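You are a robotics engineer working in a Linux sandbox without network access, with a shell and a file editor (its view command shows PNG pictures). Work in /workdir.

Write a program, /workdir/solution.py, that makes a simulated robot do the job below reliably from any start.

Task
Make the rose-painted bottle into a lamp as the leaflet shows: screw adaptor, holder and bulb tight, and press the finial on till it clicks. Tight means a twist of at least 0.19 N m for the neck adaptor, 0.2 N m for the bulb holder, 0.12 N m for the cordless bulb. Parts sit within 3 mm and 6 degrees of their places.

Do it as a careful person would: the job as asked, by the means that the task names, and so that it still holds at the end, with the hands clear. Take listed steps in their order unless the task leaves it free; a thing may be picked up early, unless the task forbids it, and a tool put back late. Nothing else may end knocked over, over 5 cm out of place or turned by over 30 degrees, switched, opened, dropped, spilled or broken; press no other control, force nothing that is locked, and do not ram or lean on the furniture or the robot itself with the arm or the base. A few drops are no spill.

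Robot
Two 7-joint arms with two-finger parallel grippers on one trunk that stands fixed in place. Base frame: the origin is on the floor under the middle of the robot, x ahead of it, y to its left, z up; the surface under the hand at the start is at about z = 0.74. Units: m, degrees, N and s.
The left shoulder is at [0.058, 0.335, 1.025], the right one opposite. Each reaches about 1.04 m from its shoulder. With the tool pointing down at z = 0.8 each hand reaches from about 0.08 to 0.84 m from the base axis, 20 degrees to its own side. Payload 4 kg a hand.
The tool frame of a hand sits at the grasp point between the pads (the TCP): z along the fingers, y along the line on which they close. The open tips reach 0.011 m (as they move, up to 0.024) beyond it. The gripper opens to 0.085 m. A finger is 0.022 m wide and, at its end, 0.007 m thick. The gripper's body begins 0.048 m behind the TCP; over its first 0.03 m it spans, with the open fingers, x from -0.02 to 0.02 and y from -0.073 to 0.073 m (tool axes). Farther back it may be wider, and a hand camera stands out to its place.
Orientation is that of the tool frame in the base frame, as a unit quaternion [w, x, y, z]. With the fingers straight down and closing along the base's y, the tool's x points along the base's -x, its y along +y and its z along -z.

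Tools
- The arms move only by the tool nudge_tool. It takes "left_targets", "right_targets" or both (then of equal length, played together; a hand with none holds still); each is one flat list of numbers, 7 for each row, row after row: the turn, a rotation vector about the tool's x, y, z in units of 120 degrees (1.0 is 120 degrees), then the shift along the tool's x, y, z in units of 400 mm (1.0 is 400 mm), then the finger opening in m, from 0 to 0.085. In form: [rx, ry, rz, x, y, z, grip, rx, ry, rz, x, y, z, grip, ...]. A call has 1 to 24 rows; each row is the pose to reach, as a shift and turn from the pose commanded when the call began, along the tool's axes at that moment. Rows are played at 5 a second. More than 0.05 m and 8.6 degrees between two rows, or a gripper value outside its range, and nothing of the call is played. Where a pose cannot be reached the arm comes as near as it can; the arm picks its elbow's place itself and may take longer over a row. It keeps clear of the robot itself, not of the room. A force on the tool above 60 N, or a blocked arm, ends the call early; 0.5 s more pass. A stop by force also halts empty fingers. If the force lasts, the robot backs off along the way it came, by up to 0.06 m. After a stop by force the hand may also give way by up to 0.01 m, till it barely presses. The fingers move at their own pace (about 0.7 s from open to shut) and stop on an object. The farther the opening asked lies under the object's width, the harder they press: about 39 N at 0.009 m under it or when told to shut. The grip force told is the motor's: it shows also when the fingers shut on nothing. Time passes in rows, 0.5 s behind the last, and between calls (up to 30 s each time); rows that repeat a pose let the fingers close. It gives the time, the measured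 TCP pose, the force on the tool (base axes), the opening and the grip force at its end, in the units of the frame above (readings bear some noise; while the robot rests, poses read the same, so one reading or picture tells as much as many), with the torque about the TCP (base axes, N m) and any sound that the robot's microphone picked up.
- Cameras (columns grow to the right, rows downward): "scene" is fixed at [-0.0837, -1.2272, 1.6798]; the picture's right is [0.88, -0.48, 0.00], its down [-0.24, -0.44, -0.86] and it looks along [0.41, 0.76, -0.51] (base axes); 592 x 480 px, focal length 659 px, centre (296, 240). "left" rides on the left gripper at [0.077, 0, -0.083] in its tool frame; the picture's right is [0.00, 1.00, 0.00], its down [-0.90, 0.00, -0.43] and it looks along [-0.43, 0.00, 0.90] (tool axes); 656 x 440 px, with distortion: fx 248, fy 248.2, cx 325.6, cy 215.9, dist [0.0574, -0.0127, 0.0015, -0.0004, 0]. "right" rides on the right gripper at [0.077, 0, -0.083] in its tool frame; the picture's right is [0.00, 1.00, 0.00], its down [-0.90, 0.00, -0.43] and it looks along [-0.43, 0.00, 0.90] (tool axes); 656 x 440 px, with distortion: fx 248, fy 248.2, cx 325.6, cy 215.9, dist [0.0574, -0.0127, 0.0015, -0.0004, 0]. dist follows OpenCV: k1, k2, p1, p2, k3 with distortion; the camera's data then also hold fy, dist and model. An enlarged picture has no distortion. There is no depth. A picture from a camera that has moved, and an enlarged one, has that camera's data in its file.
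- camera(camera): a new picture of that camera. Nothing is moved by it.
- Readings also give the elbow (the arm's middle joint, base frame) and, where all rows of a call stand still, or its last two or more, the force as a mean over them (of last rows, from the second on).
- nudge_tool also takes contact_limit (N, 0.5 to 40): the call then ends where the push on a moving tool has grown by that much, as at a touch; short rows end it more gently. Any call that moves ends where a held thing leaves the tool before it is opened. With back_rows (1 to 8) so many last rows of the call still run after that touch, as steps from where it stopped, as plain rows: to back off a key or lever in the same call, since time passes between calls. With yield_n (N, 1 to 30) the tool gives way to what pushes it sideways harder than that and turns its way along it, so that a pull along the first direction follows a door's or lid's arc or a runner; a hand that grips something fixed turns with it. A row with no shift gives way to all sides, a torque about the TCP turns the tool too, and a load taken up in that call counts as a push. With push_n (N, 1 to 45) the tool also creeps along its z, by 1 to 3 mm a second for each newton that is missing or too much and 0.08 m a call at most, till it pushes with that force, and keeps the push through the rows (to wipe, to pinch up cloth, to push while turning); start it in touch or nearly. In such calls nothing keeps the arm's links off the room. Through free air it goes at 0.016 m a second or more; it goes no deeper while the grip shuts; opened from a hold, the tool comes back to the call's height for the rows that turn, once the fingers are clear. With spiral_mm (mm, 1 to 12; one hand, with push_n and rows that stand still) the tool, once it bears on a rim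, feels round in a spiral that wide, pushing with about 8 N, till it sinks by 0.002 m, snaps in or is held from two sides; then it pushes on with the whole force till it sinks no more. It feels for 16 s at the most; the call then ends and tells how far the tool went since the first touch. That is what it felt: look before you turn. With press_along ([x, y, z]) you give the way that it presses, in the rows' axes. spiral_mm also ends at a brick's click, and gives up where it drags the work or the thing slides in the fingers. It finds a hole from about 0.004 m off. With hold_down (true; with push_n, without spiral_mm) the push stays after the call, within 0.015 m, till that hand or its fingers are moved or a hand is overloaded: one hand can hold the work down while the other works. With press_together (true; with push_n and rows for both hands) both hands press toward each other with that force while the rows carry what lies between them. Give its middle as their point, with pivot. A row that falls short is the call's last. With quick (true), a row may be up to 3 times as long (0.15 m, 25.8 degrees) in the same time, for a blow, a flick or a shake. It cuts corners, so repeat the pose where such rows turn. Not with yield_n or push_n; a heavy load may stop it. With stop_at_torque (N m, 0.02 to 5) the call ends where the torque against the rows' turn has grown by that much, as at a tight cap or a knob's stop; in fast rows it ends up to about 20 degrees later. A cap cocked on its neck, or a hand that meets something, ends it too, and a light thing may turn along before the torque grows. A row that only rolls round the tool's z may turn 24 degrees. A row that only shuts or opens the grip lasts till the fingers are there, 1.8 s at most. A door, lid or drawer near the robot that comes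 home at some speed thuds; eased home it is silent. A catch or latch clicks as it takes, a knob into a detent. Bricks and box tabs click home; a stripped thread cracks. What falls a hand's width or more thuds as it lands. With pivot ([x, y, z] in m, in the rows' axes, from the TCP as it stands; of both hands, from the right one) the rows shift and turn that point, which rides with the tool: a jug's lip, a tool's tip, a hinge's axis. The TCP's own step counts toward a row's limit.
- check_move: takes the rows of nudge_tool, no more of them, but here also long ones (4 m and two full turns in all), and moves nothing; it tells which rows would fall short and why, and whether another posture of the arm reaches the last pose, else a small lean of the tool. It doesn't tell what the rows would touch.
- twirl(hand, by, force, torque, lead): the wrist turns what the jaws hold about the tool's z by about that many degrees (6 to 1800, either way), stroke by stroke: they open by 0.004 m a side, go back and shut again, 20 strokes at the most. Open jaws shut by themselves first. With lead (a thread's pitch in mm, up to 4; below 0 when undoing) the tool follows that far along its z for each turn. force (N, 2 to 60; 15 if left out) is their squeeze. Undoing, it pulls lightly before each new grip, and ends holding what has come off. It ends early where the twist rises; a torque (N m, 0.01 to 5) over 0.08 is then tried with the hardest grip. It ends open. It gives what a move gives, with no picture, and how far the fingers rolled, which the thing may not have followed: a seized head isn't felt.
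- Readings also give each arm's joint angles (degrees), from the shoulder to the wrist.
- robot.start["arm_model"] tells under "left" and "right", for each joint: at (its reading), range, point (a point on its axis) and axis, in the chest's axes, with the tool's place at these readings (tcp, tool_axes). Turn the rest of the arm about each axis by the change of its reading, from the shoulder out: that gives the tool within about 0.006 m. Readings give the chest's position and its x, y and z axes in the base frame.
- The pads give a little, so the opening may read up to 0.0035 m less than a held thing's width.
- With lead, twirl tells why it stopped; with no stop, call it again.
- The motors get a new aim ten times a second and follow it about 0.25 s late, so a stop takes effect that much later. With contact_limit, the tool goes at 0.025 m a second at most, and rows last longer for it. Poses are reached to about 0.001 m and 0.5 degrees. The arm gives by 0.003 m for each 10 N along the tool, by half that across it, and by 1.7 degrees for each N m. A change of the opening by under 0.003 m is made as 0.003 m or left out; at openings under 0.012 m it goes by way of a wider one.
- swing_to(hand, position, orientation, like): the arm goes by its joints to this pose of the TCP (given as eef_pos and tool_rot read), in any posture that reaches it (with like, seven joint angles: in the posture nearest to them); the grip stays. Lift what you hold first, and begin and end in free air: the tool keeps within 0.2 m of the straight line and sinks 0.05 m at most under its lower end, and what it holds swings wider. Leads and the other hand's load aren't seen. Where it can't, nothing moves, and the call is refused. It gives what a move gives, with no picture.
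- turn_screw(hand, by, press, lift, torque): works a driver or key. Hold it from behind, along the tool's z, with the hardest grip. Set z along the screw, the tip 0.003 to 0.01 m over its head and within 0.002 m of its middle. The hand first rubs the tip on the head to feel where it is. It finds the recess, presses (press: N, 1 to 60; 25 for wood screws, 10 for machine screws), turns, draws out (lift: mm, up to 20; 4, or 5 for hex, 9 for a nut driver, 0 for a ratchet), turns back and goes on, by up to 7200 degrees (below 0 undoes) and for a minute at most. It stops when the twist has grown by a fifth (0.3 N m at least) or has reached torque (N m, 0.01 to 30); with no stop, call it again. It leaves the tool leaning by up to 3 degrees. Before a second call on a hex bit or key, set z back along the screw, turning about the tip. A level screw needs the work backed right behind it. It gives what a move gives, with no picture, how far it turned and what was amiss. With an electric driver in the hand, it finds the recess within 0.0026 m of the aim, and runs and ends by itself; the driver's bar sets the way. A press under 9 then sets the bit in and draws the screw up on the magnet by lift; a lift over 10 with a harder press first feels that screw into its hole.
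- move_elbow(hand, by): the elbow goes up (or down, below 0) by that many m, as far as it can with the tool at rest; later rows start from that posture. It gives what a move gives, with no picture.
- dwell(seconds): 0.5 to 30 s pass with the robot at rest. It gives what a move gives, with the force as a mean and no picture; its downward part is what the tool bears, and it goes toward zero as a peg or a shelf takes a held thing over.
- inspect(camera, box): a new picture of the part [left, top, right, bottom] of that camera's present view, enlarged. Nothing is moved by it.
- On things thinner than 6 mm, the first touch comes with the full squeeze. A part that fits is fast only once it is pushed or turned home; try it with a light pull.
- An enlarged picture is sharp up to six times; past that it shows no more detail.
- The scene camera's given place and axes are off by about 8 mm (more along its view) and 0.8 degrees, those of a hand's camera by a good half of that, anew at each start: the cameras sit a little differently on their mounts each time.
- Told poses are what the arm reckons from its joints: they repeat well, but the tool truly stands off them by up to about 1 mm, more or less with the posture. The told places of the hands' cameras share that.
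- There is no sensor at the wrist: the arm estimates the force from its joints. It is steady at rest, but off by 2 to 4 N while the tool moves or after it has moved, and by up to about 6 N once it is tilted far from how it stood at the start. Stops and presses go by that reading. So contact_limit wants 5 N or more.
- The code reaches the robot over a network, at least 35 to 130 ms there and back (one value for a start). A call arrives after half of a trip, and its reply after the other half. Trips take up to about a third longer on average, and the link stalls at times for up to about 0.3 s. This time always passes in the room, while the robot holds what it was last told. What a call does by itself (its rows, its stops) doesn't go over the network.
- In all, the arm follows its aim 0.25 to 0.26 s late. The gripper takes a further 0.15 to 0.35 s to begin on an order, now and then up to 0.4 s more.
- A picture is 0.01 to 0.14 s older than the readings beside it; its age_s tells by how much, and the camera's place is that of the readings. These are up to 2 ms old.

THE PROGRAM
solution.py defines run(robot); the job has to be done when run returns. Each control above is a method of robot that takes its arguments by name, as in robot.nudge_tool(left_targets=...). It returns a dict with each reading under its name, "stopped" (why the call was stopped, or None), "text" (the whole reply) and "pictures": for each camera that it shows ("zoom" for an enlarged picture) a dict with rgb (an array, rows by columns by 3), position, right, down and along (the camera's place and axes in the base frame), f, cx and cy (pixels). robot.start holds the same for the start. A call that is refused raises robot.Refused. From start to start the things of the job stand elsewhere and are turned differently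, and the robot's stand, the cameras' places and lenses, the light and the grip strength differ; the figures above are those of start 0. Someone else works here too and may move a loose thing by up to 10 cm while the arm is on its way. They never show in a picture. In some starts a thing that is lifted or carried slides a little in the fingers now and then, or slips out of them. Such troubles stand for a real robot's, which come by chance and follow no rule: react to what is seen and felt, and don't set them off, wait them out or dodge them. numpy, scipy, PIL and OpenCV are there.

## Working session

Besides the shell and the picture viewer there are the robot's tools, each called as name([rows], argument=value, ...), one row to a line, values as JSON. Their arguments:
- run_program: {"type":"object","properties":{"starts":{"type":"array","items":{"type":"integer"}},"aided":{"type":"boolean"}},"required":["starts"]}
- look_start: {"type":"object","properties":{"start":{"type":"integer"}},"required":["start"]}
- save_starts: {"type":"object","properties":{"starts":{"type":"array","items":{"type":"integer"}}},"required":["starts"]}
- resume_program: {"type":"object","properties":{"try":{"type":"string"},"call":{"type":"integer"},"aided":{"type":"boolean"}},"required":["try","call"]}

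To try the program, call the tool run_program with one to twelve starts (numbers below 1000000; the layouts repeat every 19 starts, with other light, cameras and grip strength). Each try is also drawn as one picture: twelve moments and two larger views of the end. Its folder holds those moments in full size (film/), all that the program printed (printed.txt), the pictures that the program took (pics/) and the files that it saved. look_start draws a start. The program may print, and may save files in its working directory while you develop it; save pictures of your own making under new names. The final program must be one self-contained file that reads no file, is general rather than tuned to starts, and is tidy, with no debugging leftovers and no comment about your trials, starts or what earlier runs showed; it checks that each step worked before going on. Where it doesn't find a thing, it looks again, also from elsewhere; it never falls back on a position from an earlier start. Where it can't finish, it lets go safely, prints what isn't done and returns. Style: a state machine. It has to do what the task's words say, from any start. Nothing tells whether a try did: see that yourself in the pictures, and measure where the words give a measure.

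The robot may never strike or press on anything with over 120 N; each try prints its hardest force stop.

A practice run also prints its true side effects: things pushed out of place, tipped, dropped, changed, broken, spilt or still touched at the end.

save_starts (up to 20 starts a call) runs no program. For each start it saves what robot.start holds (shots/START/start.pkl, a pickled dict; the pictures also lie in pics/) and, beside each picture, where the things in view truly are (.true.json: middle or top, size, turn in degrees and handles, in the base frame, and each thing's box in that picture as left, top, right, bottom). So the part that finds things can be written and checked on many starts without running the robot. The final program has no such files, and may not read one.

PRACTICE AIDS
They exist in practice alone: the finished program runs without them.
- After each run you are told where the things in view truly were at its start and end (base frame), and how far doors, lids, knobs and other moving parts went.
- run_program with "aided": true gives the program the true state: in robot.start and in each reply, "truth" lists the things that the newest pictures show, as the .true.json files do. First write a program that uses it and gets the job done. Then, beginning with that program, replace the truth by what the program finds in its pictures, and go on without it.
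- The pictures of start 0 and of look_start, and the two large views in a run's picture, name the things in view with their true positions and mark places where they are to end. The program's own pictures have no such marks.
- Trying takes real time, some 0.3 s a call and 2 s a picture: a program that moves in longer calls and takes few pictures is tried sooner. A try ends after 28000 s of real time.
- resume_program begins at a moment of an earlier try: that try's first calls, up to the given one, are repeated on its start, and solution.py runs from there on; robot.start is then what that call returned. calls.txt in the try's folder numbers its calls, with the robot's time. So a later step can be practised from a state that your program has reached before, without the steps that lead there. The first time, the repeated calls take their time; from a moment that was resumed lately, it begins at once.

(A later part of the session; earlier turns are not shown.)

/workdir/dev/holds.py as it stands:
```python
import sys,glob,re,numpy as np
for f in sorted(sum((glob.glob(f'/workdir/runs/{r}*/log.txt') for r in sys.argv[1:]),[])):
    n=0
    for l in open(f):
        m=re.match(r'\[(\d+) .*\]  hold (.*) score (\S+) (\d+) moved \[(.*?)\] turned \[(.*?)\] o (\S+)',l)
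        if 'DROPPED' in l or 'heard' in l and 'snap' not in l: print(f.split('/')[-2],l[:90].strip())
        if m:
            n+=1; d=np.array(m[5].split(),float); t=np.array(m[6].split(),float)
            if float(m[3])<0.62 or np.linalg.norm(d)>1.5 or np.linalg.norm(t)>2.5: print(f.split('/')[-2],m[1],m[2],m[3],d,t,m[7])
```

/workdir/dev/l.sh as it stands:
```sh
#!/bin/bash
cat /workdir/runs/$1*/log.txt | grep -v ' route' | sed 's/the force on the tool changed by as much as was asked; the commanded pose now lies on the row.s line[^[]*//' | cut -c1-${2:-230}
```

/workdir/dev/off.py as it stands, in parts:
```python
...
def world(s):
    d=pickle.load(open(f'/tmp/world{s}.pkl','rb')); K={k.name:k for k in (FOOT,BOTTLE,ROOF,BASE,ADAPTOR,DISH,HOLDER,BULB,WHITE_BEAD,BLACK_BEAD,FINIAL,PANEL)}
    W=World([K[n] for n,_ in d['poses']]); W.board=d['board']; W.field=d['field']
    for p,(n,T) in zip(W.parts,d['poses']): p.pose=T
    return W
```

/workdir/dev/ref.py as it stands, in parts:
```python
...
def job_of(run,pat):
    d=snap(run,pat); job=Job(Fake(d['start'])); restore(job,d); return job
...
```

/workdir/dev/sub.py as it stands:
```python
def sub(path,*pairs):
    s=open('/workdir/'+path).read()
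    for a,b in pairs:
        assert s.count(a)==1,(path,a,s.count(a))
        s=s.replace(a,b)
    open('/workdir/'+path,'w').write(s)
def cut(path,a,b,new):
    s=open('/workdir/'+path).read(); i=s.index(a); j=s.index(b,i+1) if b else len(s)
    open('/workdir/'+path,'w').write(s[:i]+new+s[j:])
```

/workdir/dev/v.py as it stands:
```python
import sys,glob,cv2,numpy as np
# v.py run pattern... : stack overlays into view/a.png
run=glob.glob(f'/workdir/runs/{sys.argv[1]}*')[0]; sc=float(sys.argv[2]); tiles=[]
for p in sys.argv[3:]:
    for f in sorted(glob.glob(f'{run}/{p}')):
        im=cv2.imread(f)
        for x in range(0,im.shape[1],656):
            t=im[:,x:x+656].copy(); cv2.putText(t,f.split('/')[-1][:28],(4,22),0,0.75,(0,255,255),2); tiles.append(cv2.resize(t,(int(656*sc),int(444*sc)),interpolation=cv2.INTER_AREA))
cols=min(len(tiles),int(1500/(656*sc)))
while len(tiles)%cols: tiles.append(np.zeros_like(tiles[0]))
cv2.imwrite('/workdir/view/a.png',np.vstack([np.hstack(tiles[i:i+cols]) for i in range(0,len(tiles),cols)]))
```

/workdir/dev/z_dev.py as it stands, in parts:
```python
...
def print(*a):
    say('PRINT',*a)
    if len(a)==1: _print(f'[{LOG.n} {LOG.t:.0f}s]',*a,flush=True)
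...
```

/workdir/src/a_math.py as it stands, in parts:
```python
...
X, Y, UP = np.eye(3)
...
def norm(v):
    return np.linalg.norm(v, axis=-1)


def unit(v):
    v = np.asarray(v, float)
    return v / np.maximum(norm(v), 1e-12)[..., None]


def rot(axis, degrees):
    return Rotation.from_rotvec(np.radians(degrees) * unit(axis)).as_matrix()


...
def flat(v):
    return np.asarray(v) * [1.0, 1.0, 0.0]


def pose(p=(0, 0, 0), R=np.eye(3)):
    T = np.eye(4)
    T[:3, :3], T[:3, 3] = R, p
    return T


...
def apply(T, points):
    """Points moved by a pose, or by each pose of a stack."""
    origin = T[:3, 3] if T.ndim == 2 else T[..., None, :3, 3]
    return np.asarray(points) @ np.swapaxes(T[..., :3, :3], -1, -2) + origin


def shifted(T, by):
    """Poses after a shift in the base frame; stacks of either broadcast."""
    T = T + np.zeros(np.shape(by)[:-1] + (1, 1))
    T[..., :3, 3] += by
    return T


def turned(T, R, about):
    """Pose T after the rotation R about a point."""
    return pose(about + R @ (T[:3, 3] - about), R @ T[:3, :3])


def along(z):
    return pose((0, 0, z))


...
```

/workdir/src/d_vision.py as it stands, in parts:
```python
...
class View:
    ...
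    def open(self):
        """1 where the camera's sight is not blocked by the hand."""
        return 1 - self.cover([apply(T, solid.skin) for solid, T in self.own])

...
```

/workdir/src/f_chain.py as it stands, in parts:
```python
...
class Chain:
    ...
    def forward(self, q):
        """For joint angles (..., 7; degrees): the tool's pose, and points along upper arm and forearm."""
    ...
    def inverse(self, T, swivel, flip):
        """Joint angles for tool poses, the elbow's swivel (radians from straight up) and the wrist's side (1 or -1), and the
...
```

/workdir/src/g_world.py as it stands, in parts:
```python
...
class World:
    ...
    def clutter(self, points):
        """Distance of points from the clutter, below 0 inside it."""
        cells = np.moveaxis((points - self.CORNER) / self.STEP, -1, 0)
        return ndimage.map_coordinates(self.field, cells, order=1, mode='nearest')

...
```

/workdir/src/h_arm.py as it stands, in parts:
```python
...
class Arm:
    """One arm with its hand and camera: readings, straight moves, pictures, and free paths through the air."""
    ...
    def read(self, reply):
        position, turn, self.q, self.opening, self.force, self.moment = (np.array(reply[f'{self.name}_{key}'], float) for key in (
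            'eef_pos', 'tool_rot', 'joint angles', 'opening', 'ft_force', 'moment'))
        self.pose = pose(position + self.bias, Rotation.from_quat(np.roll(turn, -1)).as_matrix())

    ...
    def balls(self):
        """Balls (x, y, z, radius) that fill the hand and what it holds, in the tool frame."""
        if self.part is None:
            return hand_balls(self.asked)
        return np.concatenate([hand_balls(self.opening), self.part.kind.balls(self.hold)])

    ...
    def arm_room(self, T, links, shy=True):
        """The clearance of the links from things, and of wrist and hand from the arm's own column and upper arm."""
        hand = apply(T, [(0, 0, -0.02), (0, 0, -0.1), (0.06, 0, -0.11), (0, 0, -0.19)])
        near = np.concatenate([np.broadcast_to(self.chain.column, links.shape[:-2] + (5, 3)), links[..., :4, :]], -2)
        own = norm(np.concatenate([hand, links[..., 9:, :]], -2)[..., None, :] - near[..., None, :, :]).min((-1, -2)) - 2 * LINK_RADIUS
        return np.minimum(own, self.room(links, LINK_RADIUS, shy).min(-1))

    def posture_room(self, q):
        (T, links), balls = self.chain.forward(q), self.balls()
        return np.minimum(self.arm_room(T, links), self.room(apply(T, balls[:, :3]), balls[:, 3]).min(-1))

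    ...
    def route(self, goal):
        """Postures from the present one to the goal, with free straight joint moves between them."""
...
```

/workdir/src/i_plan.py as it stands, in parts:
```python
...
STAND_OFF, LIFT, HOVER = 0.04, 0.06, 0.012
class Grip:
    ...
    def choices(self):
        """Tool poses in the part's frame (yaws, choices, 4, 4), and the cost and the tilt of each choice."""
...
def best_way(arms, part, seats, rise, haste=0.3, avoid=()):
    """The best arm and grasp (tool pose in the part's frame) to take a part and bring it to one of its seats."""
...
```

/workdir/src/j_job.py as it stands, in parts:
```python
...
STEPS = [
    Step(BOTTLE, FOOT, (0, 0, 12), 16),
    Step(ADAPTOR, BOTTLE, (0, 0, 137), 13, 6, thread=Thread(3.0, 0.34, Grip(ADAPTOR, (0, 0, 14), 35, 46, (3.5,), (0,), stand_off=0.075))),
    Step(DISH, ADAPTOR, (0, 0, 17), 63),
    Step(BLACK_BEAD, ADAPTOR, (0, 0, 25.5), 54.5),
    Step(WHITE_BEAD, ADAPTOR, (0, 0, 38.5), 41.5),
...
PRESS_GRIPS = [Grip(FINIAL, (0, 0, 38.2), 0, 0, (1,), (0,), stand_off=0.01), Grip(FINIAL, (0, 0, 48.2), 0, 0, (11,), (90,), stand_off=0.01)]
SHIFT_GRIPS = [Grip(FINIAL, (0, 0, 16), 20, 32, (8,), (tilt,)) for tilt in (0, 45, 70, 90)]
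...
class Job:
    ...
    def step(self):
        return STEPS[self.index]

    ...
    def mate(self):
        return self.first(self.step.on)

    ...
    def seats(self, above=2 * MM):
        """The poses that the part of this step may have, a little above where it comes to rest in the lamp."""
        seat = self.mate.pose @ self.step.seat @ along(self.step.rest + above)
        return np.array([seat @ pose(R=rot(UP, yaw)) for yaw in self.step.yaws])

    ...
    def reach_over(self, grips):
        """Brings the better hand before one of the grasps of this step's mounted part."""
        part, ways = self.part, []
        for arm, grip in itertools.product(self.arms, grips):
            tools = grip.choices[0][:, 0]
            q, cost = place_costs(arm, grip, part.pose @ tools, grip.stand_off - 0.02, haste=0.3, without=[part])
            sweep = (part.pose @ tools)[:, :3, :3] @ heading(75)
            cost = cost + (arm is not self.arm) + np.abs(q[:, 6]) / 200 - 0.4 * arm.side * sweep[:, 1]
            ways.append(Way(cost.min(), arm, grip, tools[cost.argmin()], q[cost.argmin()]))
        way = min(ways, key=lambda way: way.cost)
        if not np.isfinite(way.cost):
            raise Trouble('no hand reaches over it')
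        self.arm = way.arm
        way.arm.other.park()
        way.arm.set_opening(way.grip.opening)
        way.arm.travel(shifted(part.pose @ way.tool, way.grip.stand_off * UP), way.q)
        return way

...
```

run_program(starts=[2,3,9,6], aided=true)

```text
start 2: the program ran to its end; ended at 1387 s after 791 calls; force stops 0; side effects: none; picture: runs/038_start2/film.png
truly, at the start (base frame, m): lamp foot middle [0.375, 0.054, 0.763], turned 88.0 degrees; lamp bottle middle [0.61, 0.288, 0.824], turned -154.0 degrees; brass dish middle [0.578, -0.082, 0.753], turned 12.0 degrees; wooden bead middle [0.348, 0.242, 0.755], turned 16.0 degrees; wooden bead middle [0.485, -0.003, 0.755], turned 118.0 degrees; wooden bead middle [0.426, 0.419, 0.755], turned 133.0 degrees; shade base middle [0.343, 0.429, 0.758], turned 83.0 degrees; shade panel middle [0.431, -0.215, 0.796], turned -90.0 degrees; shade panel middle [0.467, -0.215, 0.796], turned -90.0 degrees; shade panel middle [0.503, -0.215, 0.796], turned -90.0 degrees; shade panel middle [0.539, -0.215, 0.796], turned -90.0 degrees; shade roof middle [0.445, 0.231, 0.769], turned 103.0 degrees; neck adaptor middle [0.614, -0.17, 0.76], turned 32.0 degrees; bulb holder middle [0.387, -0.207, 0.766], turned -96.0 degrees; cordless bulb middle [0.382, -0.145, 0.762], turned 18.0 degrees; finial middle [0.323, 0.166, 0.75], turned 110.0 degrees
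truly, at the end (base frame, m): lamp foot middle [0.375, 0.054, 0.763], turned 88.0 degrees; lamp bottle middle [0.375, 0.055, 0.836], turned -159.0 degrees; brass dish middle [0.375, 0.055, 0.92], turned 36.0 degrees; wooden bead middle [0.374, 0.055, 0.957], turned 19.0 degrees; wooden bead middle [0.374, 0.055, 0.944], turned 75.0 degrees; wooden bead middle [0.374, 0.055, 0.931], turned 55.0 degrees; shade base middle [0.374, 0.055, 0.972], turned 71.0 degrees; shade panel middle [0.386, 0.089, 1.011], turned -19.0 degrees; shade panel middle [0.34, 0.067, 1.011], turned -109.0 degrees; shade panel middle [0.362, 0.021, 1.011], turned -19.0 degrees; shade panel middle [0.408, 0.043, 1.011], turned -109.0 degrees; shade roof middle [0.373, 0.055, 1.069], turned 71.0 degrees; neck adaptor middle [0.375, 0.055, 0.938], turned -37.0 degrees; bulb holder middle [0.375, 0.055, 0.984], turned -153.0 degrees; cordless bulb middle [0.375, 0.055, 1.014], turned 60.0 degrees; finial middle [0.373, 0.055, 1.094], turned -83.0 degrees
[453 822s] step 9: it slid in the hand
[787 1387s] END index 14 real 3301 wait 3221 pics 138

start 3: the program ran to its end; ended at 1374 s after 771 calls; force stops 0; side effects: none; picture: runs/038_start3/film.png
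truly, at the start (base frame, m): lamp foot middle [0.485, 0.045, 0.763], turned -90.0 degrees; lamp bottle middle [0.6, 0.084, 0.824], turned -68.0 degrees; brass dish middle [0.552, -0.101, 0.753], turned 144.0 degrees; wooden bead middle [0.316, 0.098, 0.747], turned 80.0 degrees; wooden bead middle [0.363, -0.004, 0.755], turned -31.0 degrees; wooden bead middle [0.402, 0.104, 0.755], turned 178.0 degrees; shade base middle [0.54, 0.197, 0.758], turned -78.0 degrees; shade panel middle [0.431, -0.265, 0.796], turned -90.0 degrees; shade panel middle [0.467, -0.265, 0.796], turned -90.0 degrees; shade panel middle [0.503, -0.265, 0.796], turned -90.0 degrees; shade panel middle [0.539, -0.265, 0.796], turned -90.0 degrees; shade roof middle [0.515, 0.35, 0.769], turned -90.0 degrees; neck adaptor middle [0.346, -0.227, 0.762], turned -173.0 degrees; bulb holder middle [0.574, -0.025, 0.766], turned 177.0 degrees; cordless bulb middle [0.602, -0.285, 0.762], turned -146.0 degrees; finial middle [0.385, 0.299, 0.759], turned 67.0 degrees
truly, at the end (base frame, m): lamp foot middle [0.484, 0.044, 0.763], turned -90.0 degrees; lamp bottle middle [0.484, 0.044, 0.836], turned -90.0 degrees; brass dish middle [0.485, 0.044, 0.92], turned 157.0 degrees; wooden bead middle [0.484, 0.045, 0.931], turned 5.0 degrees; wooden bead middle [0.485, 0.044, 0.957], turned 128.0 degrees; shade base middle [0.485, 0.044, 0.972], turned -63.0 degrees; shade panel middle [0.468, 0.078, 1.011], turned 27.0 degrees; shade panel middle [0.452, 0.027, 1.011], turned -63.0 degrees; shade roof middle [0.485, 0.045, 1.069], turned -154.0 degrees; neck adaptor middle [0.484, 0.044, 0.938], turned 72.0 degrees; bulb holder middle [0.484, 0.044, 0.984], turned 136.0 degrees; cordless bulb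 middle [0.484, 0.044, 1.014], turned -174.0 degrees; finial middle [0.485, 0.045, 1.094], turned -55.0 degrees; tea towel middle [0.416, -0.481, 0.759], its own corners [[0.417, -0.431, 0.741], [0.495, -0.577, 0.742], [0.46, -0.56, 0.772], [0.311, -0.374, 0.741]], 24% lying open
[769 1374s] END index 14 real 3278 wait 3199 pics 134

start 9: the program ran to its end; ended at 969 s after 518 calls; force stops 0; side effects: none; picture: runs/038_start9/film.png
truly, at the start (base frame, m): lamp foot middle [0.63, 0.034, 0.763], turned 77.0 degrees; lamp bottle middle [0.79, 0.258, 0.769], turned -89.0 degrees; brass dish middle [0.65, -0.223, 0.753], turned 68.0 degrees; wooden bead middle [0.593, 0.133, 0.755], turned -40.0 degrees; wooden bead middle [0.391, -0.243, 0.755], turned 140.0 degrees; wooden bead middle [0.412, 0.063, 0.755], turned -40.0 degrees; shade base middle [0.432, 0.384, 0.758], turned -83.0 degrees; shade panel middle [0.481, -0.265, 0.796], turned -90.0 degrees; shade panel middle [0.517, -0.265, 0.796], turned -90.0 degrees; shade panel middle [0.553, -0.265, 0.796], turned -90.0 degrees; shade panel middle [0.589, -0.265, 0.796], turned -90.0 degrees; shade roof middle [0.565, 0.35, 0.769], turned -90.0 degrees; neck adaptor middle [0.436, -0.066, 0.762], turned 73.0 degrees; bulb holder middle [0.459, -0.19, 0.766], turned -95.0 degrees; cordless bulb middle [0.502, -0.105, 0.762], turned 112.0 degrees; finial middle [0.444, 0.203, 0.759], turned 33.0 degrees
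truly, at the end (base frame, m): lamp foot middle [0.63, 0.034, 0.763], turned 77.0 degrees; lamp bottle middle [0.629, 0.035, 0.836], turned -166.0 degrees; brass dish middle [0.63, 0.035, 0.92], turned 66.0 degrees; wooden bead middle [0.63, 0.035, 0.957], turned -7.0 degrees; wooden bead middle [0.63, 0.035, 0.944], turned -158.0 degrees; wooden bead middle [0.63, 0.035, 0.931], turned 68.0 degrees; shade base middle [0.629, 0.035, 0.972], turned -1.0 degrees; shade panel middle [0.481, -0.265, 0.796], turned -90.0 degrees; shade panel middle [0.517, -0.265, 0.796], turned -90.0 degrees; shade panel middle [0.553, -0.265, 0.796], turned -90.0 degrees; shade panel middle [0.589, -0.265, 0.796], turned -90.0 degrees; shade roof middle [0.565, 0.35, 0.769], turned -90.0 degrees; neck adaptor middle [0.629, 0.035, 0.938], turned -76.0 degrees; bulb holder middle [0.629, 0.035, 0.984], turned -94.0 degrees; cordless bulb middle [0.629, 0.035, 1.023], turned -171.0 degrees; finial middle [0.444, 0.203, 0.759], turned 33.0 degrees
[173 337s] step 3: the grasp missed
[183 350s] step 3: the dish is not where it was
[468 877s] step 9: the right arm finds no free way
[513 957s] step 9: no hand reaches over it
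[513 957s] step 9: no hand reaches over it
[513 957s] step 9: no hand reaches over it
[513 957s] step 9: no hand reaches over it
[513 957s] step 9: no hand reaches over it
[513 957s] step 9: no hand reaches over it
[513 957s] step 9: no hand reaches over it
[513 957s] step 9: no hand reaches over it
[517 969s] END index 8 real 2253 wait 2177 pics 94

start 6: the program ran to its end; ended at 1447 s after 826 calls; force stops 0; side effects: none; picture: runs/038_start6/film.png
truly, at the start (base frame, m): lamp foot middle [0.385, 0.045, 0.763], turned -90.0 degrees; lamp bottle middle [0.52, 0.057, 0.824], turned -40.0 degrees; brass dish middle [0.466, -0.18, 0.753], turned 120.0 degrees; wooden bead middle [0.387, -0.133, 0.755], turned -173.0 degrees; wooden bead middle [0.448, 0.375, 0.755], turned -161.0 degrees; shade base middle [0.26, 0.081, 0.758], turned -78.0 degrees; shade panel middle [0.331, -0.265, 0.796], turned -90.0 degrees; shade panel middle [0.367, -0.265, 0.796], turned -90.0 degrees; shade panel middle [0.403, -0.265, 0.796], turned -90.0 degrees; shade panel middle [0.439, -0.265, 0.796], turned -90.0 degrees; shade roof middle [0.38, 0.283, 0.769], turned 150.0 degrees; neck adaptor middle [0.542, -0.063, 0.758], turned 44.0 degrees; bulb holder middle [0.27, -0.213, 0.766], turned -55.0 degrees; cordless bulb middle [0.31, -0.117, 0.762], turned 58.0 degrees; finial middle [0.397, 0.175, 0.759], turned 72.0 degrees; drying rack middle [0.53, 0.565, 0.754], turned -90.0 degrees
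truly, at the end (base frame, m): lamp foot middle [0.383, 0.045, 0.763], turned -90.0 degrees; lamp bottle middle [0.383, 0.046, 0.836], turned -31.0 degrees; brass dish middle [0.382, 0.046, 0.92], turned 149.0 degrees; wooden bead middle [0.382, 0.046, 0.944], turned 155.0 degrees; wooden bead middle [0.382, 0.046, 0.931], turned -161.0 degrees; shade base middle [0.382, 0.046, 0.972], turned -92.0 degrees; shade panel middle [0.346, 0.047, 1.011], turned -92.0 degrees; shade panel middle [0.381, 0.01, 1.011], turned -2.0 degrees; shade roof middle [0.382, 0.047, 1.069], turned 178.0 degrees; neck adaptor middle [0.383, 0.046, 0.938], turned 70.0 degrees; bulb holder middle [0.383, 0.046, 0.984], turned -130.0 degrees; cordless bulb middle [0.383, 0.046, 1.014], turned 37.0 degrees; finial middle [0.382, 0.047, 1.094], turned -100.0 degrees; tea towel middle [0.316, -0.481, 0.759], its own corners [[0.317, -0.431, 0.741], [0.395, -0.577, 0.742], [0.36, -0.56, 0.772], [0.211, -0.374, 0.741]], 24% lying open; pink t-shirt middle [0.589, -0.481, 0.772], its own corners (two of the hem, then the upper outer ends) [[0.502, -0.488, 0.742], [0.574, -0.476, 0.741], [0.634, -0.579, 0.741], [0.53, -0.405, 0.741]], the middle of its top edge [0.676, -0.504, 0.742], 21% lying open
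[442 821s] step 9: it slid in the hand
[464 852s] step 9: it does not enter
[558 1096s] step 10: it slid in the hand
[570 1109s] step 10: it slid in the hand
[825 1447s] END index 14 real 3211 wait 3122 pics 150
```

```bash
cd /workdir; dev/l.sh 038_start9 210 | awk -F'[][ ]' '$2>=160 && $2<=215' ; echo ......; dev/l.sh 038_start9 210 | awk -F'[][ ]' '$2>=440' | grep -v TRUE | head -50
```

```text
[161 324s]  fit dish 2 score 0.88 276 moved [-0.14  1.04 -1.74] tilt 0.0 yaw -0.11 spread 0.24 true-fit [ 0.35 -1.08 -0.85] tilt 0 yaw 68.0
[161 324s]  way dish right cost 1.52 lean 15.0 tilt -15.0 q [18. 59. -0. 56. 13. 74. 52.] cpu 0.33
[168 330s]  fit dish 2 score 0.9 266 moved [0.4  0.18 0.11] tilt 0.0 yaw 0.69 spread 0.23 true-fit [-0.05 -1.26 -0.96] tilt 0 yaw 68.0
[168 330s]  way dish right cost 1.13 lean 15.0 tilt -15.0 q [18. 59. -0. 56. 13. 74. 53.] cpu 0.34
[173 337s] PRINT grasp 0.0 [ 0.5 -0.2  0.1]
[173 337s] PRINT step 3: the grasp missed
[173 337s] == recover 2 dish real 693 wait 655
[175 340s] == pick 2 dish real 698 wait 659
[175 340s]  way dish right cost 0.76 lean 15.0 tilt 15.0 q [-11.  67. -44.  50.  27.  81. 116.] cpu 0.42
[183 350s]  fit dish 2 score 0.0 291 moved [-0.34  0.26  0.26] tilt 0.0 yaw 0.84 spread 0.79 true-fit [-32.71  63.48  -1.23] tilt 0 yaw 69.0
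[183 350s] PRINT step 3: the dish is not where it was
[183 350s] == recover 2 dish real 711 wait 672
[183 350s] == find 2 dish real 711 wait 672
[192 360s]  search dish 0 score 0.89 (array([ 617.18, -157.51,  755.65]), np.float64(1.0296369675408228)) cpu 0.78
[192 360s] == recover 2 dish real 726 wait 686
[192 360s] == pick 2 dish real 726 wait 686
[192 360s]  way dish right cost 0.62 lean 14.22 tilt 15.0 q [ -4.  46. -28.  93.  24.  34.   5.] cpu 0.45
[199 368s]  fit dish 2 score 0.89 280 moved [-0.6   0.82 -1.69] tilt 0.0 yaw 8.23 spread 0.23 true-fit [ 0.42 -1.31 -0.95] tilt 0 yaw 69.0
[199 368s]  way dish right cost 0.69 lean 15.0 tilt 15.0 q [ 13.  41.  -0.  95. -13.  30.  35.] cpu 0.37
[204 375s] PRINT grasp 40.8 [-0.4 -0.9  3.9]
[207 378s]  hold dish 1 score 0.87 121 moved [0.16 0.23 0.38] turned [ 0.52 -0.47  0.05] o 40.8 middle [ 0.18 -0.04 22.37]
[207 378s] == place 2 dish real 752 wait 710
[215 386s]  fit neck adaptor 2 score 0.85 191 moved [-1.57  0.77 -0.4 ] tilt 0.05 yaw -90.33 spread 0.33 true-fit [ 0.85 -0.48  0.4 ] tilt 0 yaw -76.0
......
[443 695s]  fit bottle 2 score 0.77 357 moved [-0.11  0.31 -0.47] tilt 0.08 yaw -89.22 spread 0.35 true-fit [-0.9  -0.18  0.47] tilt 0 yaw -165.0
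[446 702s] PRINT grasp 57.6 [-2.5  1.   1.7]
[452 707s]  fit bulb holder 2 score 0.76 189 moved [0.83 0.2  0.95] tilt 0.13 yaw 14.15 spread 0.32 true-fit [-0.83 -0.07  0.05] tilt 0 yaw -77.0
[456 713s] PRINT grasp 30.0 [ 1.6  0.9 -1.5]
[457 780s] twirl left   ['fingers rolled: 890.0', 'strokes: 6'] [0.63, 0.0351, 1.0116] F [0.9, -0.5, -1.8] M [0.03, 0.16, -0.08] o 0.04
[458 848s] twirl left STOP the twist at the wrist rose to the torque asked for ['fingers rolled: 553.0', 'strokes: 6'] [0.6296, 0.035, 1.0094] F [1.3, 0.1, -2.7] M [-0.02, 0.11, -0.06] o 0.04
[459 860s] twirl left STOP the twist at the wrist rose to the torque asked for ['fingers rolled: 2.0', 'strokes: 2'] [0.6297, 0.0348, 1.0091] F [0.0, 1.0, -1.1] M [-0.07, -0.07, -0.02] o 0.04
[463 866s] == check 7 bulb holder real 2100 wait 2036
[465 867s]  fit bulb holder 1 score 0.82 94 moved [ 0.1  -0.83  0.21] tilt 0.09 yaw -90.27 spread 0.46 true-fit [-0.93  0.75  0.79] tilt 0 yaw -94.0
[465 867s] PRINT check 0.82 [0.85 0.1  0.21] 0.09
[465 867s] == pick 8 bulb real 2102 wait 2038
[465 867s]  way bulb right cost 1.34 lean 5.49 tilt 75.0 q [  30.   38.   -0.   99.    8.   41. -127.] cpu 1.72
[468 877s] PRINT step 9: the right arm finds no free way
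[468 877s] == recover 8 bulb real 2116 wait 2048
[468 877s] == pick 8 bulb real 2116 wait 2048
[468 877s]  way bulb left cost 1.32 lean 10.13 tilt 75.0 q [  27.   67.  -44.   48. -149.  -80. -140.] cpu 1.62
[481 907s]  fit bulb 2 score 0.58 350 moved [ 0.52 -0.59 -1.59] tilt 72.24 yaw -75.29 spread 0.28 true-fit [-0.9  -0.02 -0.95] tilt 72 yaw 112.0
[481 907s]  way bulb left cost 1.24 lean 2.76 tilt 75.0 q [  25.   62.  -46.   63. -139.  -68. -152.] cpu 0.83
[486 915s] PRINT grasp 34.4 [ 0.7  0.  -0.7]
[489 917s]  hold bulb 1 score 0.8 131 moved [-0.73 -0.42 -0.32] turned [-0.16  0.08 -0.08] o 34.4 middle [-10.2    0.01  15.12]
[489 917s] == place 8 bulb real 2166 wait 2094
[489 917s] REFUSED swing_to it found no way there; nothing moved {'hand': 'left', 'position': [0.428, -0.112, 1.015], 'like': [35.201, 33.859, -52.425, 111.558, -81.94, -68.619, -23.517], 'orientation': [0.359,
[497 935s]  fit bulb holder 2 score 0.91 129 moved [-0.56  0.02 -0.47] tilt 0.11 yaw -89.85 spread 0.45 true-fit [-0.27 -0.1   1.47] tilt 0 yaw -94.0
[501 941s]  fit bulb holder 1 score 0.34 96 moved [-1.33  0.94  1.04] tilt 0.07 yaw -89.13 spread 0.92 true-fit [ 1.06 -1.04  0.43] tilt 0 yaw -94.0
[503 943s]  hold bulb 1 score 0.69 131 moved [-0.05  0.    0.02] turned [-0.04  0.02  0.06] o 34.4 middle [-10.25   0.01  15.14]
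[508 949s] PRINT entry 10.13 11.0 [-0.9  1.6  3.5]
[509 951s] nudge_tool left STOP stopped in row 7 (left hand): [] [0.6181, 0.0348, 1.0379] F [0.5, 2.0, -1.2] M [-0.12, -0.54, -0.3] o 0.03
[510 952s] nudge_tool left STOP stopped in row 6 (left hand): [] [0.6179, 0.0351, 1.038] F [0.2, 1.9, 0.2] M [-0.02, -0.37, -0.24] o 0.03
[511 954s] nudge_tool left STOP stopped in row 7 (left hand): [] [0.6178, 0.035, 1.038] F [-0.1, 2.0, -2.1] M [-0.05, -0.67, -0.26] o 0.03
[511 954s] PRINT rest 10.12 8.0 [-0.1  2.  -2.1]
[513 957s] == screw 8 bulb real 2241 wait 2165
[513 957s] PRINT step 9: no hand reaches over it
[513 957s] == recover 8 bulb real 2241 wait 2165
[513 957s] == screw 8 bulb real 2241 wait 2165
[513 957s] PRINT step 9: no hand reaches over it
[513 957s] == recover 8 bulb real 2241 wait 2165
[513 957s] == screw 8 bulb real 2241 wait 2165
[513 957s] PRINT step 9: no hand reaches over it
[513 957s] == recover 8 bulb real 2241 wait 2165
[513 957s] == screw 8 bulb real 2241 wait 2165
[513 957s] PRINT step 9: no hand reaches over it
[513 957s] == recover 8 bulb real 2241 wait 2165
[513 957s] == screw 8 bulb real 2241 wait 2165
[513 957s] PRINT step 9: no hand reaches over it
[513 957s] == recover 8 bulb real 2241 wait 2165
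[513 957s] == screw 8 bulb real 2241 wait 2165
[513 957s] PRINT step 9: no hand reaches over it
[513 957s] == recover 8 bulb real 2241 wait 2165
[513 957s] == screw 8 bulb real 2241 wait 2165
[513 957s] PRINT step 9: no hand reaches over it
```

```bash
cd /workdir && dev/l.sh 038_start6 210 | awk -F'[][ ]' '($2>=425 && $2<=490) || ($2>=540 && $2<=595)' | grep -v '== recover'; echo; dev/l.sh 038_start2 210 | awk -F'[][ ]' '($2>=435 && $2<=480)' | grep -v '== recover'
```

```text
[427 798s]  hold bulb 1 score 0.82 125 moved [ 0.02  0.84 -0.74] turned [ 0.22 -1.73  0.49] o 34.3 middle [-9.29 -0.15 20.07]
[427 798s] == place 8 bulb real 1842 wait 1782
[435 810s]  fit bulb holder 2 score 0.58 174 moved [-1.36 -0.12 -0.29] tilt 0.22 yaw 0.81 spread 0.39 true-fit [0.14 0.37 1.29] tilt 0 yaw -118.0
[440 820s]  fit bulb holder 1 score 0.5 98 moved [0.8  0.4  0.41] tilt 0.06 yaw 1.36 spread 0.88 true-fit [-0.66 -0.03  0.87] tilt 0 yaw -118.0
[442 821s]  hold bulb 2 score 0.69 266 moved [-0.66 -0.01  2.28] turned [0.66 3.66 1.82] o 34.3 middle [-9.95 -0.16 22.35]
[442 821s] PRINT step 9: it slid in the hand
[442 821s] == place 8 bulb real 1878 wait 1815
[450 834s]  fit bulb holder 2 score 0.67 169 moved [-0.13  0.24  0.13] tilt 0.17 yaw -1.57 spread 0.38 true-fit [0.27 0.13 0.87] tilt 0 yaw -118.0
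[454 840s]  fit bulb holder 1 score 0.56 100 moved [0.84 0.16 0.36] tilt 0.07 yaw 1.08 spread 0.94 true-fit [-0.57 -0.02  0.51] tilt 0 yaw -118.0
[456 841s]  hold bulb 2 score 0.77 263 moved [ 0.36 -0.24 -0.57] turned [0.19 0.12 0.21] o 34.3 middle [-9.58 -0.4  21.78]
[461 848s] nudge_tool left STOP stopped in row 7 (left hand): [] [0.3917, 0.0553, 1.0436] F [-0.2, 1.1, 0.8] M [-0.12, -0.21, 0.19] o 0.03
[462 850s] nudge_tool left STOP stopped in row 4 (left hand): [] [0.3919, 0.0545, 1.0438] F [1.2, 1.7, 1.4] M [-0.41, -0.13, 0.21] o 0.03
[463 852s] nudge_tool left STOP stopped in row 4 (left hand): [] [0.3924, 0.0554, 1.0439] F [-0.1, -0.6, 2.0] M [-0.03, -0.62, 0.27] o 0.03
[463 852s] PRINT entry 10.46 11.0 [-0.1 -0.6  2. ]
[464 852s] PRINT step 9: it does not enter
[465 853s] == place 8 bulb real 1941 wait 1876
[472 862s]  fit bulb holder 2 score 0.67 177 moved [-1.91  1.26 -0.23] tilt 0.26 yaw -0.91 spread 0.38 true-fit [ 0.17 -0.12  1.23] tilt 0 yaw -117.0
[476 868s]  fit bulb holder 1 score 0.49 100 moved [0.83 0.29 0.45] tilt 0.06 yaw 1.12 spread 0.95 true-fit [-0.66 -0.41  0.79] tilt 0 yaw -117.0
[478 869s]  hold bulb 2 score 0.72 270 moved [-1.07 -0.26  1.11] turned [1.29 1.36 1.82] o 34.3 middle [-10.65  -0.66  22.89]
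[483 877s] nudge_tool left STOP stopped in row 8 (left hand): [] [0.3907, 0.0562, 1.0447] F [-0.3, 2.1, 0.2] M [-0.31, -0.34, 0.28] o 0.03
[484 878s] nudge_tool left STOP stopped in row 3 (left hand): [] [0.3903, 0.0565, 1.0446] F [-1.4, 0.5, 0.6] M [-0.15, -0.33, 0.23] o 0.03
[485 880s] nudge_tool left STOP stopped in row 3 (left hand): [] [0.3908, 0.0565, 1.0446] F [-1.1, 0.6, 2.0] M [-0.12, -0.55, 0.18] o 0.03
[485 880s] PRINT entry 9.4 11.0 [-1.1  0.6  2. ]
[486 881s] nudge_tool left STOP stopped in row 5 (left hand): [] [0.3904, 0.0564, 1.0446] F [-0.7, 0.6, 0.9] M [-0.2, -0.38, 0.08] o 0.03
[487 883s] nudge_tool left STOP stopped in row 4 (left hand): [] [0.3904, 0.0563, 1.0447] F [0.0, 0.9, 1.7] M [-0.22, -0.32, 0.17] o 0.03
[488 884s] nudge_tool left STOP stopped in row 5 (left hand): [] [0.3904, 0.0564, 1.0447] F [1.0, 0.7, 2.2] M [-0.2, -0.16, 0.03] o 0.03
[488 884s] PRINT rest 9.4 8.0 [1.  0.7 2.2]
[490 887s] == screw 8 bulb real 2015 wait 1947
[540 1077s]  fit panel 2 score 0.94 177 moved [-0.92 -0.17 -0.34] tilt 0.0 yaw 0.03 spread 0.32 true-fit [-0.04  0.72  0.33] tilt 0 yaw -90.0
[540 1077s]  way panel left cost 0.07 lean 0.0 tilt 0.0 q [  52.   62.  -45.   46. -141.  -83.    8.] cpu 0.13
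[545 1083s] PRINT grasp 2.6 [-0.4 -2.1  0.3]
[548 1086s]  hold panel 1 score 0.91 75 moved [-0.03 -0.43 -0.02] turned [0.22 0.2  0.1 ] o 2.6 middle [-0.42  0.04 46.87]
[548 1086s] == place 9 panel real 2509 wait 2438
[555 1094s]  fit shade base 2 score 0.83 119 moved [-0.59 -0.24  0.42] tilt 0.11 yaw -1.53 spread 0.3 true-fit [-0.27  0.82  0.23] tilt 0 yaw -92.0
[558 1096s]  hold panel 1 score 0.78 75 moved [-0.98 -0.17  0.46] turned [1.1  7.41 0.35] o 2.6 middle [-1.4  -0.13 47.33]
[558 1096s] PRINT step 10: it slid in the hand
[558 1096s] == place 9 panel real 2529 wait 2457
[564 1101s]  fit shade base 2 score 0.84 132 moved [0.32 0.04 0.47] tilt 0.22 yaw -1.56 spread 0.32 true-fit [-0.59  0.77  0.18] tilt 0 yaw -92.0
[568 1108s]  fit shade base 1 score 0.71 51 moved [ 0.78  0.38 -0.27] tilt 0.04 yaw -1.69 spread 1.06 true-fit [-1.36  0.39  0.45] tilt 0 yaw -92.0
[570 1109s]  hold panel 2 score 0.86 191 moved [ 1.17  0.1  -0.5 ] turned [-0.93 -7.58 -0.3 ] o 2.6 middle [-0.23 -0.03 46.82]
[570 1109s] PRINT step 10: it slid in the hand
[570 1109s] == place 9 panel real 2554 wait 2482
[577 1120s]  fit shade base 2 score 0.79 127 moved [-0.47  0.02  0.27] tilt 0.13 yaw -1.54 spread 0.3 true-fit [-0.12  0.75  0.38] tilt 0 yaw -92.0
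[581 1127s]  fit shade base 1 score 0.74 50 moved [ 0.84  0.41 -0.38] tilt 0.01 yaw -1.65 spread 1.06 true-fit [-0.96  0.34  0.77] tilt 0 yaw -92.0
[583 1128s]  hold panel 2 score 0.89 190 moved [-0.05  0.09 -0.11] turned [-0.16 -0.04  0.11] o 2.6 middle [-0.28  0.05 46.71]
[588 1134s] PRINT entry 9.77 14.1 [-3.2 -2.8  0.6]
[590 1137s] nudge_tool left STOP stopped in row 7 (left hand): [] [0.4187, 0.045, 1.0575] F [-0.7, -1.4, 2.8] M [0.28, -0.16, 0.05] o 0.0
[591 1139s] nudge_tool left STOP stopped in row 5 (left hand): [] [0.4189, 0.0448, 1.0575] F [-1.2, -1.3, 2.0] M [0.25, -0.14, 0.15] o 0.0
[592 1140s] nudge_tool left STOP stopped in row 5 (left hand): [] [0.4189, 0.0449, 1.0575] F [-1.8, -1.1, 1.8] M [0.16, -0.35, 0.02] o 0.0
[592 1140s] PRINT rest 0.37 0.0 [-1.8 -1.1  1.8]
[594 1143s] == check 9 panel real 2635 wait 2562

[436 802s] PRINT grasp 34.3 [-3.8  3.7  2.8]
[439 805s]  hold bulb 1 score 0.84 127 moved [-0.39  0.19  0.04] turned [ 0.09 -1.88  0.1 ] o 34.3 middle [-7.45 -0.07 20.42]
[439 805s] == place 8 bulb real 1986 wait 1930
[447 816s]  fit bulb holder 2 score 0.77 188 moved [0.41 0.43 0.51] tilt 0.17 yaw -0.17 spread 0.33 true-fit [-1.45  0.47  0.49] tilt 0 yaw -144.0
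[451 821s]  fit bulb holder 1 score 0.61 76 moved [-1.42  2.29 -1.21] tilt 0.1 yaw -1.05 spread 1.32 true-fit [-0.02 -1.82  1.69] tilt 0 yaw -144.0
[453 822s]  hold bulb 2 score 0.78 299 moved [ 0.76 -0.3   0.87] turned [2.2  5.49 1.63] o 34.3 middle [-6.69 -0.37 21.29]
[453 822s] PRINT step 9: it slid in the hand
[453 822s] == place 8 bulb real 2017 wait 1958
[460 832s]  fit bulb holder 2 score 0.79 190 moved [-0.05  0.23  0.02] tilt 0.08 yaw -0.02 spread 0.32 true-fit [-1.39  0.24  0.98] tilt 0 yaw -144.0
[464 838s]  fit bulb holder 1 score 0.77 100 moved [-1.14  0.39  0.03] tilt 0.12 yaw 0.54 spread 0.8 true-fit [-0.25 -0.15  0.95] tilt 0 yaw -144.0
[466 840s]  hold bulb 2 score 0.8 296 moved [-0.56 -0.29  0.59] turned [0.96 0.8  0.62] o 34.3 middle [-7.25 -0.67 21.88]
[471 847s] nudge_tool left STOP stopped in row 8 (left hand): [] [0.3821, 0.0613, 1.0449] F [0.4, 0.8, -0.3] M [-0.33, -0.11, -0.17] o 0.03
[472 848s] PRINT entry 9.63 11.0 [0.5 0.4 4.7]
[473 850s] nudge_tool left STOP stopped in row 5 (left hand): [] [0.3826, 0.0608, 1.0448] F [0.6, 1.3, -2.2] M [-0.6, -0.1, 0.14] o 0.03
[474 851s] nudge_tool left STOP stopped in row 5 (left hand): [] [0.3826, 0.0604, 1.0448] F [1.0, 0.7, -2.3] M [-0.8, -0.03, -0.05] o 0.03
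[475 853s] nudge_tool left STOP stopped in row 5 (left hand): [] [0.3828, 0.0608, 1.0449] F [0.9, 0.6, -2.8] M [-1.0, -0.1, -0.12] o 0.03
[475 853s] PRINT rest 9.7 8.0 [ 0.9  0.6 -2.8]
[477 856s] == screw 8 bulb real 2084 wait 2022
```

```bash
cd /workdir && cat > /tmp/r.py <<'E'
exec(open('/workdir/dev/ref.py').read())
import json
job=job_of('038_start9','s0513_8_screw.snap')
c=job.arms[1].chain; print(c.upper,c.fore,c.hand,c.shoulder,c.low,c.high)
for s in range(19):
    for f in sorted(glob.glob(f'/workdir/shots/{s}/pics/*scene.true.json'))[:1]:
        T=json.load(open(f)); T=T if isinstance(T,list) else T.get('things',T)
        foot=[t for t in T if t['name']=='lamp foot']
        if foot:
            p=np.array(foot[0]['centre']); print(s,p, round(min(norm(flat(p-a.chain.shoulder)) for a in job.arms),3))
b=job.part; print(b.pose[:3,3], job.mate.pose[:3,3])
for arm in job.arms:
  for lean in (0,2,4,6):
    out=unit(flat(b.middle-arm.chain.shoulder))
    r=[]
    for up in (-0.02,-0.01,0,0.01,0.02,0.03,0.04):
        tool=b.pose@STEPS[8].thread.grip.choices[0][0,0]
        tool=turned(tool,rot(np.cross(out,UP),lean),apply(b.pose,STEPS[8].thread.grip.point))
        q,room=arm.chain.inverse(shifted(tool,up*UP),0.,1.)
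        r.append((round(float(q[3])),round(float(room))))
    print(arm.name,lean,r)
E
python /tmp/r.py
```

```text
0.42074800843054216 0.3142934067072438 0.3094999992986307 [0.06   0.3299 1.0249] [-175. -126. -175.    2. -175. -117. -175.] [175. 126. 175. 145. 175. 117. 175.]
0 [0.585 0.045 0.763] 0.597
1 [ 0.436 -0.058  0.763] 0.464
2 [0.375 0.054 0.763] 0.419
3 [0.485 0.045 0.763] 0.512
4 [0.528 0.041 0.763] 0.55
5 [0.331 0.035 0.763] 0.401
6 [0.385 0.045 0.763] 0.432
7 [0.384 0.044 0.763] 0.432
8 [ 0.591 -0.026  0.763] 0.612
9 [0.63  0.034 0.763] 0.642
10 [0.458 0.015 0.763] 0.508
11 [0.487 0.094 0.763] 0.488
12 [ 0.468 -0.128  0.763] 0.455
13 [0.545 0.048 0.763] 0.561
14 [ 0.336 -0.052  0.763] 0.392
15 [0.267 0.068 0.763] 0.334
16 [0.412 0.032 0.763] 0.461
17 [ 0.435 -0.055  0.763] 0.465
18 [0.391 0.04  0.763] 0.44
[0.6303 0.0351 0.997 ] [0.6303 0.0351 0.966 ]
right 0 [(0, -1), (0, -1), (0, -1), (0, -1), (0, -1), (0, -1), (0, -1)]
right 2 [(5, 3), (0, -1), (0, -1), (0, -1), (0, -1), (0, -1), (0, -1)]
right 4 [(20, 17), (16, 14), (9, 7), (0, -2), (0, -1), (0, -1), (0, -1)]
right 6 [(28, 24), (25, 21), (22, 18), (17, 15), (11, 9), (0, -2), (0, -1)]
left 0 [(29, 18), (26, 15), (22, 12), (18, 9), (12, 5), (0, -2), (0, -1)]
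left 2 [(35, 22), (32, 20), (29, 18), (26, 16), (23, 13), (18, 10), (12, 5)]
left 4 [(40, 22), (38, 22), (35, 22), (33, 21), (30, 19), (26, 16), (23, 13)]
left 6 [(44, 22), (42, 22), (40, 22), (38, 22), (35, 22), (33, 21), (30, 19)]
```

```bash
cd /workdir && python dev/v.py 038_start6 0.55 'o0548_hold*' 'o0558_hold*' 'o0570_hold*' 'o0442_hold*' 'o0456_hold*' 'o0478_hold*'; python dev/holds.py 038_start2 038_start3 038_start6 038_start9 | tail -40
```

```text
038_start2 366 bulb holder 1 0.77 [-1.65 -0.84  1.17] [ 0.15 -1.01 -0.03] 30.0
038_start2 453 bulb 2 0.78 [ 0.76 -0.3   0.87] [2.2  5.49 1.63] 34.3
038_start6 281 black bead 1 0.79 [ 0.41 -0.04 -0.1 ] [0.12 2.53 0.13] 28.7
038_start6 442 bulb 2 0.69 [-0.66 -0.01  2.28] [0.66 3.66 1.82] 34.3
038_start6 478 bulb 2 0.72 [-1.07 -0.26  1.11] [1.29 1.36 1.82] 34.3
038_start6 558 panel 1 0.78 [-0.98 -0.17  0.46] [1.1  7.41 0.35] 2.6
038_start6 570 panel 2 0.86 [ 1.17  0.1  -0.5 ] [-0.93 -7.58 -0.3 ] 2.6
```

View /workdir/view/a.png

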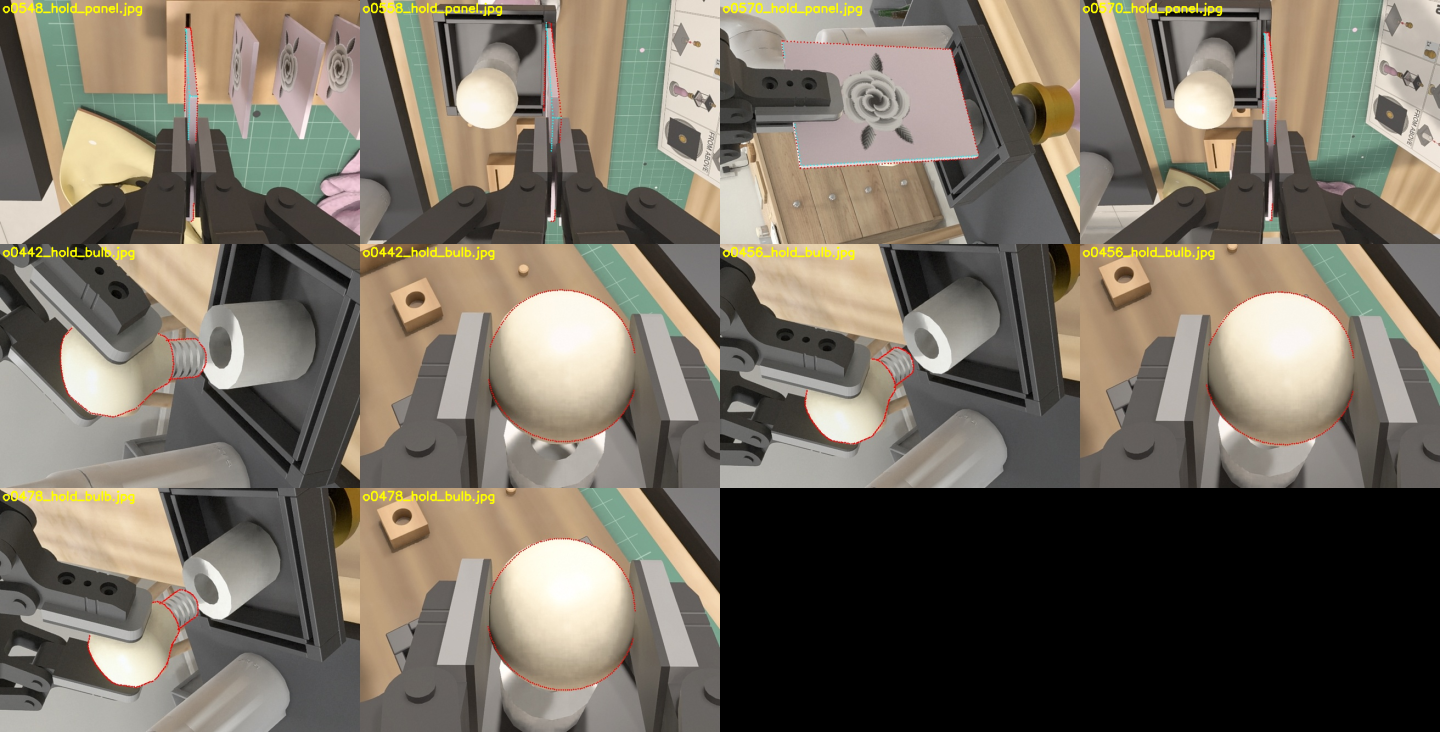

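```bash
cd /workdir && cat > /tmp/e.py <<'E'
exec(open('/workdir/dev/sub.py').read())
sub('src/j_job.py',
('''        """Brings the better hand before one of the grasps of this step's mounted part."""
        part, ways = self.part, []
        for arm, grip in itertools.product(self.arms, grips):
            tools = grip.choices[0][:, 0]
''','''        """Brings the better hand before one of the grasps of this step's mounted part; at the end of its reach it leans a little."""
        part, ways = self.part, []
        for arm, grip, lean in itertools.product(self.arms, grips, (0, 2, 4, 6)):
            hinge = np.cross(part.middle - arm.chain.shoulder, UP) @ part.pose[:3, :3]
            tools = turned(np.eye(4), rot(hinge, lean), grip.point) @ grip.choices[0][:, 0]
'''),
("cost = cost + (arm is not self.arm) + np.abs","cost = cost + lean + (arm is not self.arm) + np.abs"))
E
python /tmp/e.py; cat > /tmp/r.py <<'E'
exec(open('/workdir/dev/ref.py').read())
job=job_of('038_start9','s0513_8_screw.snap')
Arm.park=lambda s,*a:None; Arm.set_opening=lambda s,o:None; Arm.travel=lambda s,*a:None
import time;t0=time.time()
w=job.reach_over([STEPS[8].thread.grip]); T=job.part.pose@w.tool; print(w.cost,w.arm.name,T[:3,2],w.q.round(),time.time()-t0)
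# finial
for i in range(9,15): 
    p=job.world.parts[i]; job.index=i; p.pose=job.mate.pose@job.step.seat; p.mounted=True
for G in (PRESS_GRIPS,SHIFT_GRIPS):
    w=job.reach_over(G); T=job.part.pose@w.tool; print(w.cost,w.arm.name,G.index(w.grip),T[:3,2],w.q.round())
E
python /tmp/r.py; ls runs/038_start9/s046*; sed -n 463,470p runs/038_start9/calls.txt | cut -c1-250
```

```text
3.1700729780094745 left [ 0.031  -0.016  -0.9994] [  24.   54.  -22.   17. -161. -108.   -1.] 0.21501445770263672
1.8239984344793518 left 1 [ 1. -0. -0.] [ 25.  35. -35. 115. -51. -84.  39.]
1.0464330935543458 left 1 [ 0.5    -0.5    -0.7071] [-25.  33. -72.  85.  34.  40.  -4.]
runs/038_start9/s0463_7_check.snap
runs/038_start9/s0465_8_pick.snap
runs/038_start9/s0468_8_pick.snap
runs/038_start9/s0468_8_recover.snap
463 865.8 s nudge_tool
464 866.8 s dwell
465 866.9 s inspect
466 872.2 s swing_to
467 875.7 s swing_to
468 877.0 s nudge_tool
469 883.9 s swing_to
470 886.8 s swing_to
```

```bash
cd /workdir && cat > /tmp/r.py <<'E'
exec(open('/workdir/dev/ref.py').read())
job=job_of('038_start9','s0468_8_pick.snap')
arm=job.arms[0]; print(arm.q,arm.pose[:3],arm.other.q,arm.other.pose[:3,3])
w=best_way([arm],job.part,job.seats(),job.step.rise+HOVER,0.3); print(w.q,w.cost)
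T=job.part.pose@w.tool@along(-STAND_OFF)
print('end room',arm.posture_room(np.array([arm.q,w.q])))
for s in range(6):
    try: print(len(arm.route(w.q)))
    except Trouble as e: print(e)
line=np.linspace(arm.q,w.q,15); print((arm.posture_room(line)*1e3).round())
Tq,links=arm.chain.forward(arm.q); b=arm.balls(); r=arm.room(apply(Tq,b[:,:3]),b[:,3]); print(b[r.argmin()],r.min(),arm.arm_room(Tq,links))
c=apply(Tq,b[:,:3]); print('world',(arm.world.room(c)-b[:,3]).min(),'clutter',(arm.world.clutter(c)-b[:,3]).min())
E
python /tmp/r.py
```

```text
[  1.6  78.    2.   48.9 108.3 -92.7 -51. ] [[-0.0608  0.9681 -0.2432  0.6469]
 [ 0.2492  0.2506  0.9355 -0.0293]
 [ 0.9665 -0.0037 -0.2565  0.8442]] [-101.    24.5  -94.3   92.7 -155.7  -89.3  -93.9] [0.3299 0.52   1.1   ]
[  29.517    38.2652   -0.       98.5685    7.5242   40.9863 -127.176 ] 1.3366506334899064
end room [0.0167 0.0169]
4
the right arm finds no free way
5
the right arm finds no free way
5
the right arm finds no free way
[ 17.   4. -28. -46. -64. -74. -81. -76. -79. -61. -29.  22.  42.  30.  17.]
[0.0075 0.0275 0.0179 0.0035] 0.016730382484038114 0.0350318856330385
world 0.016730382484038114 clutter 0.03363400728954894
```

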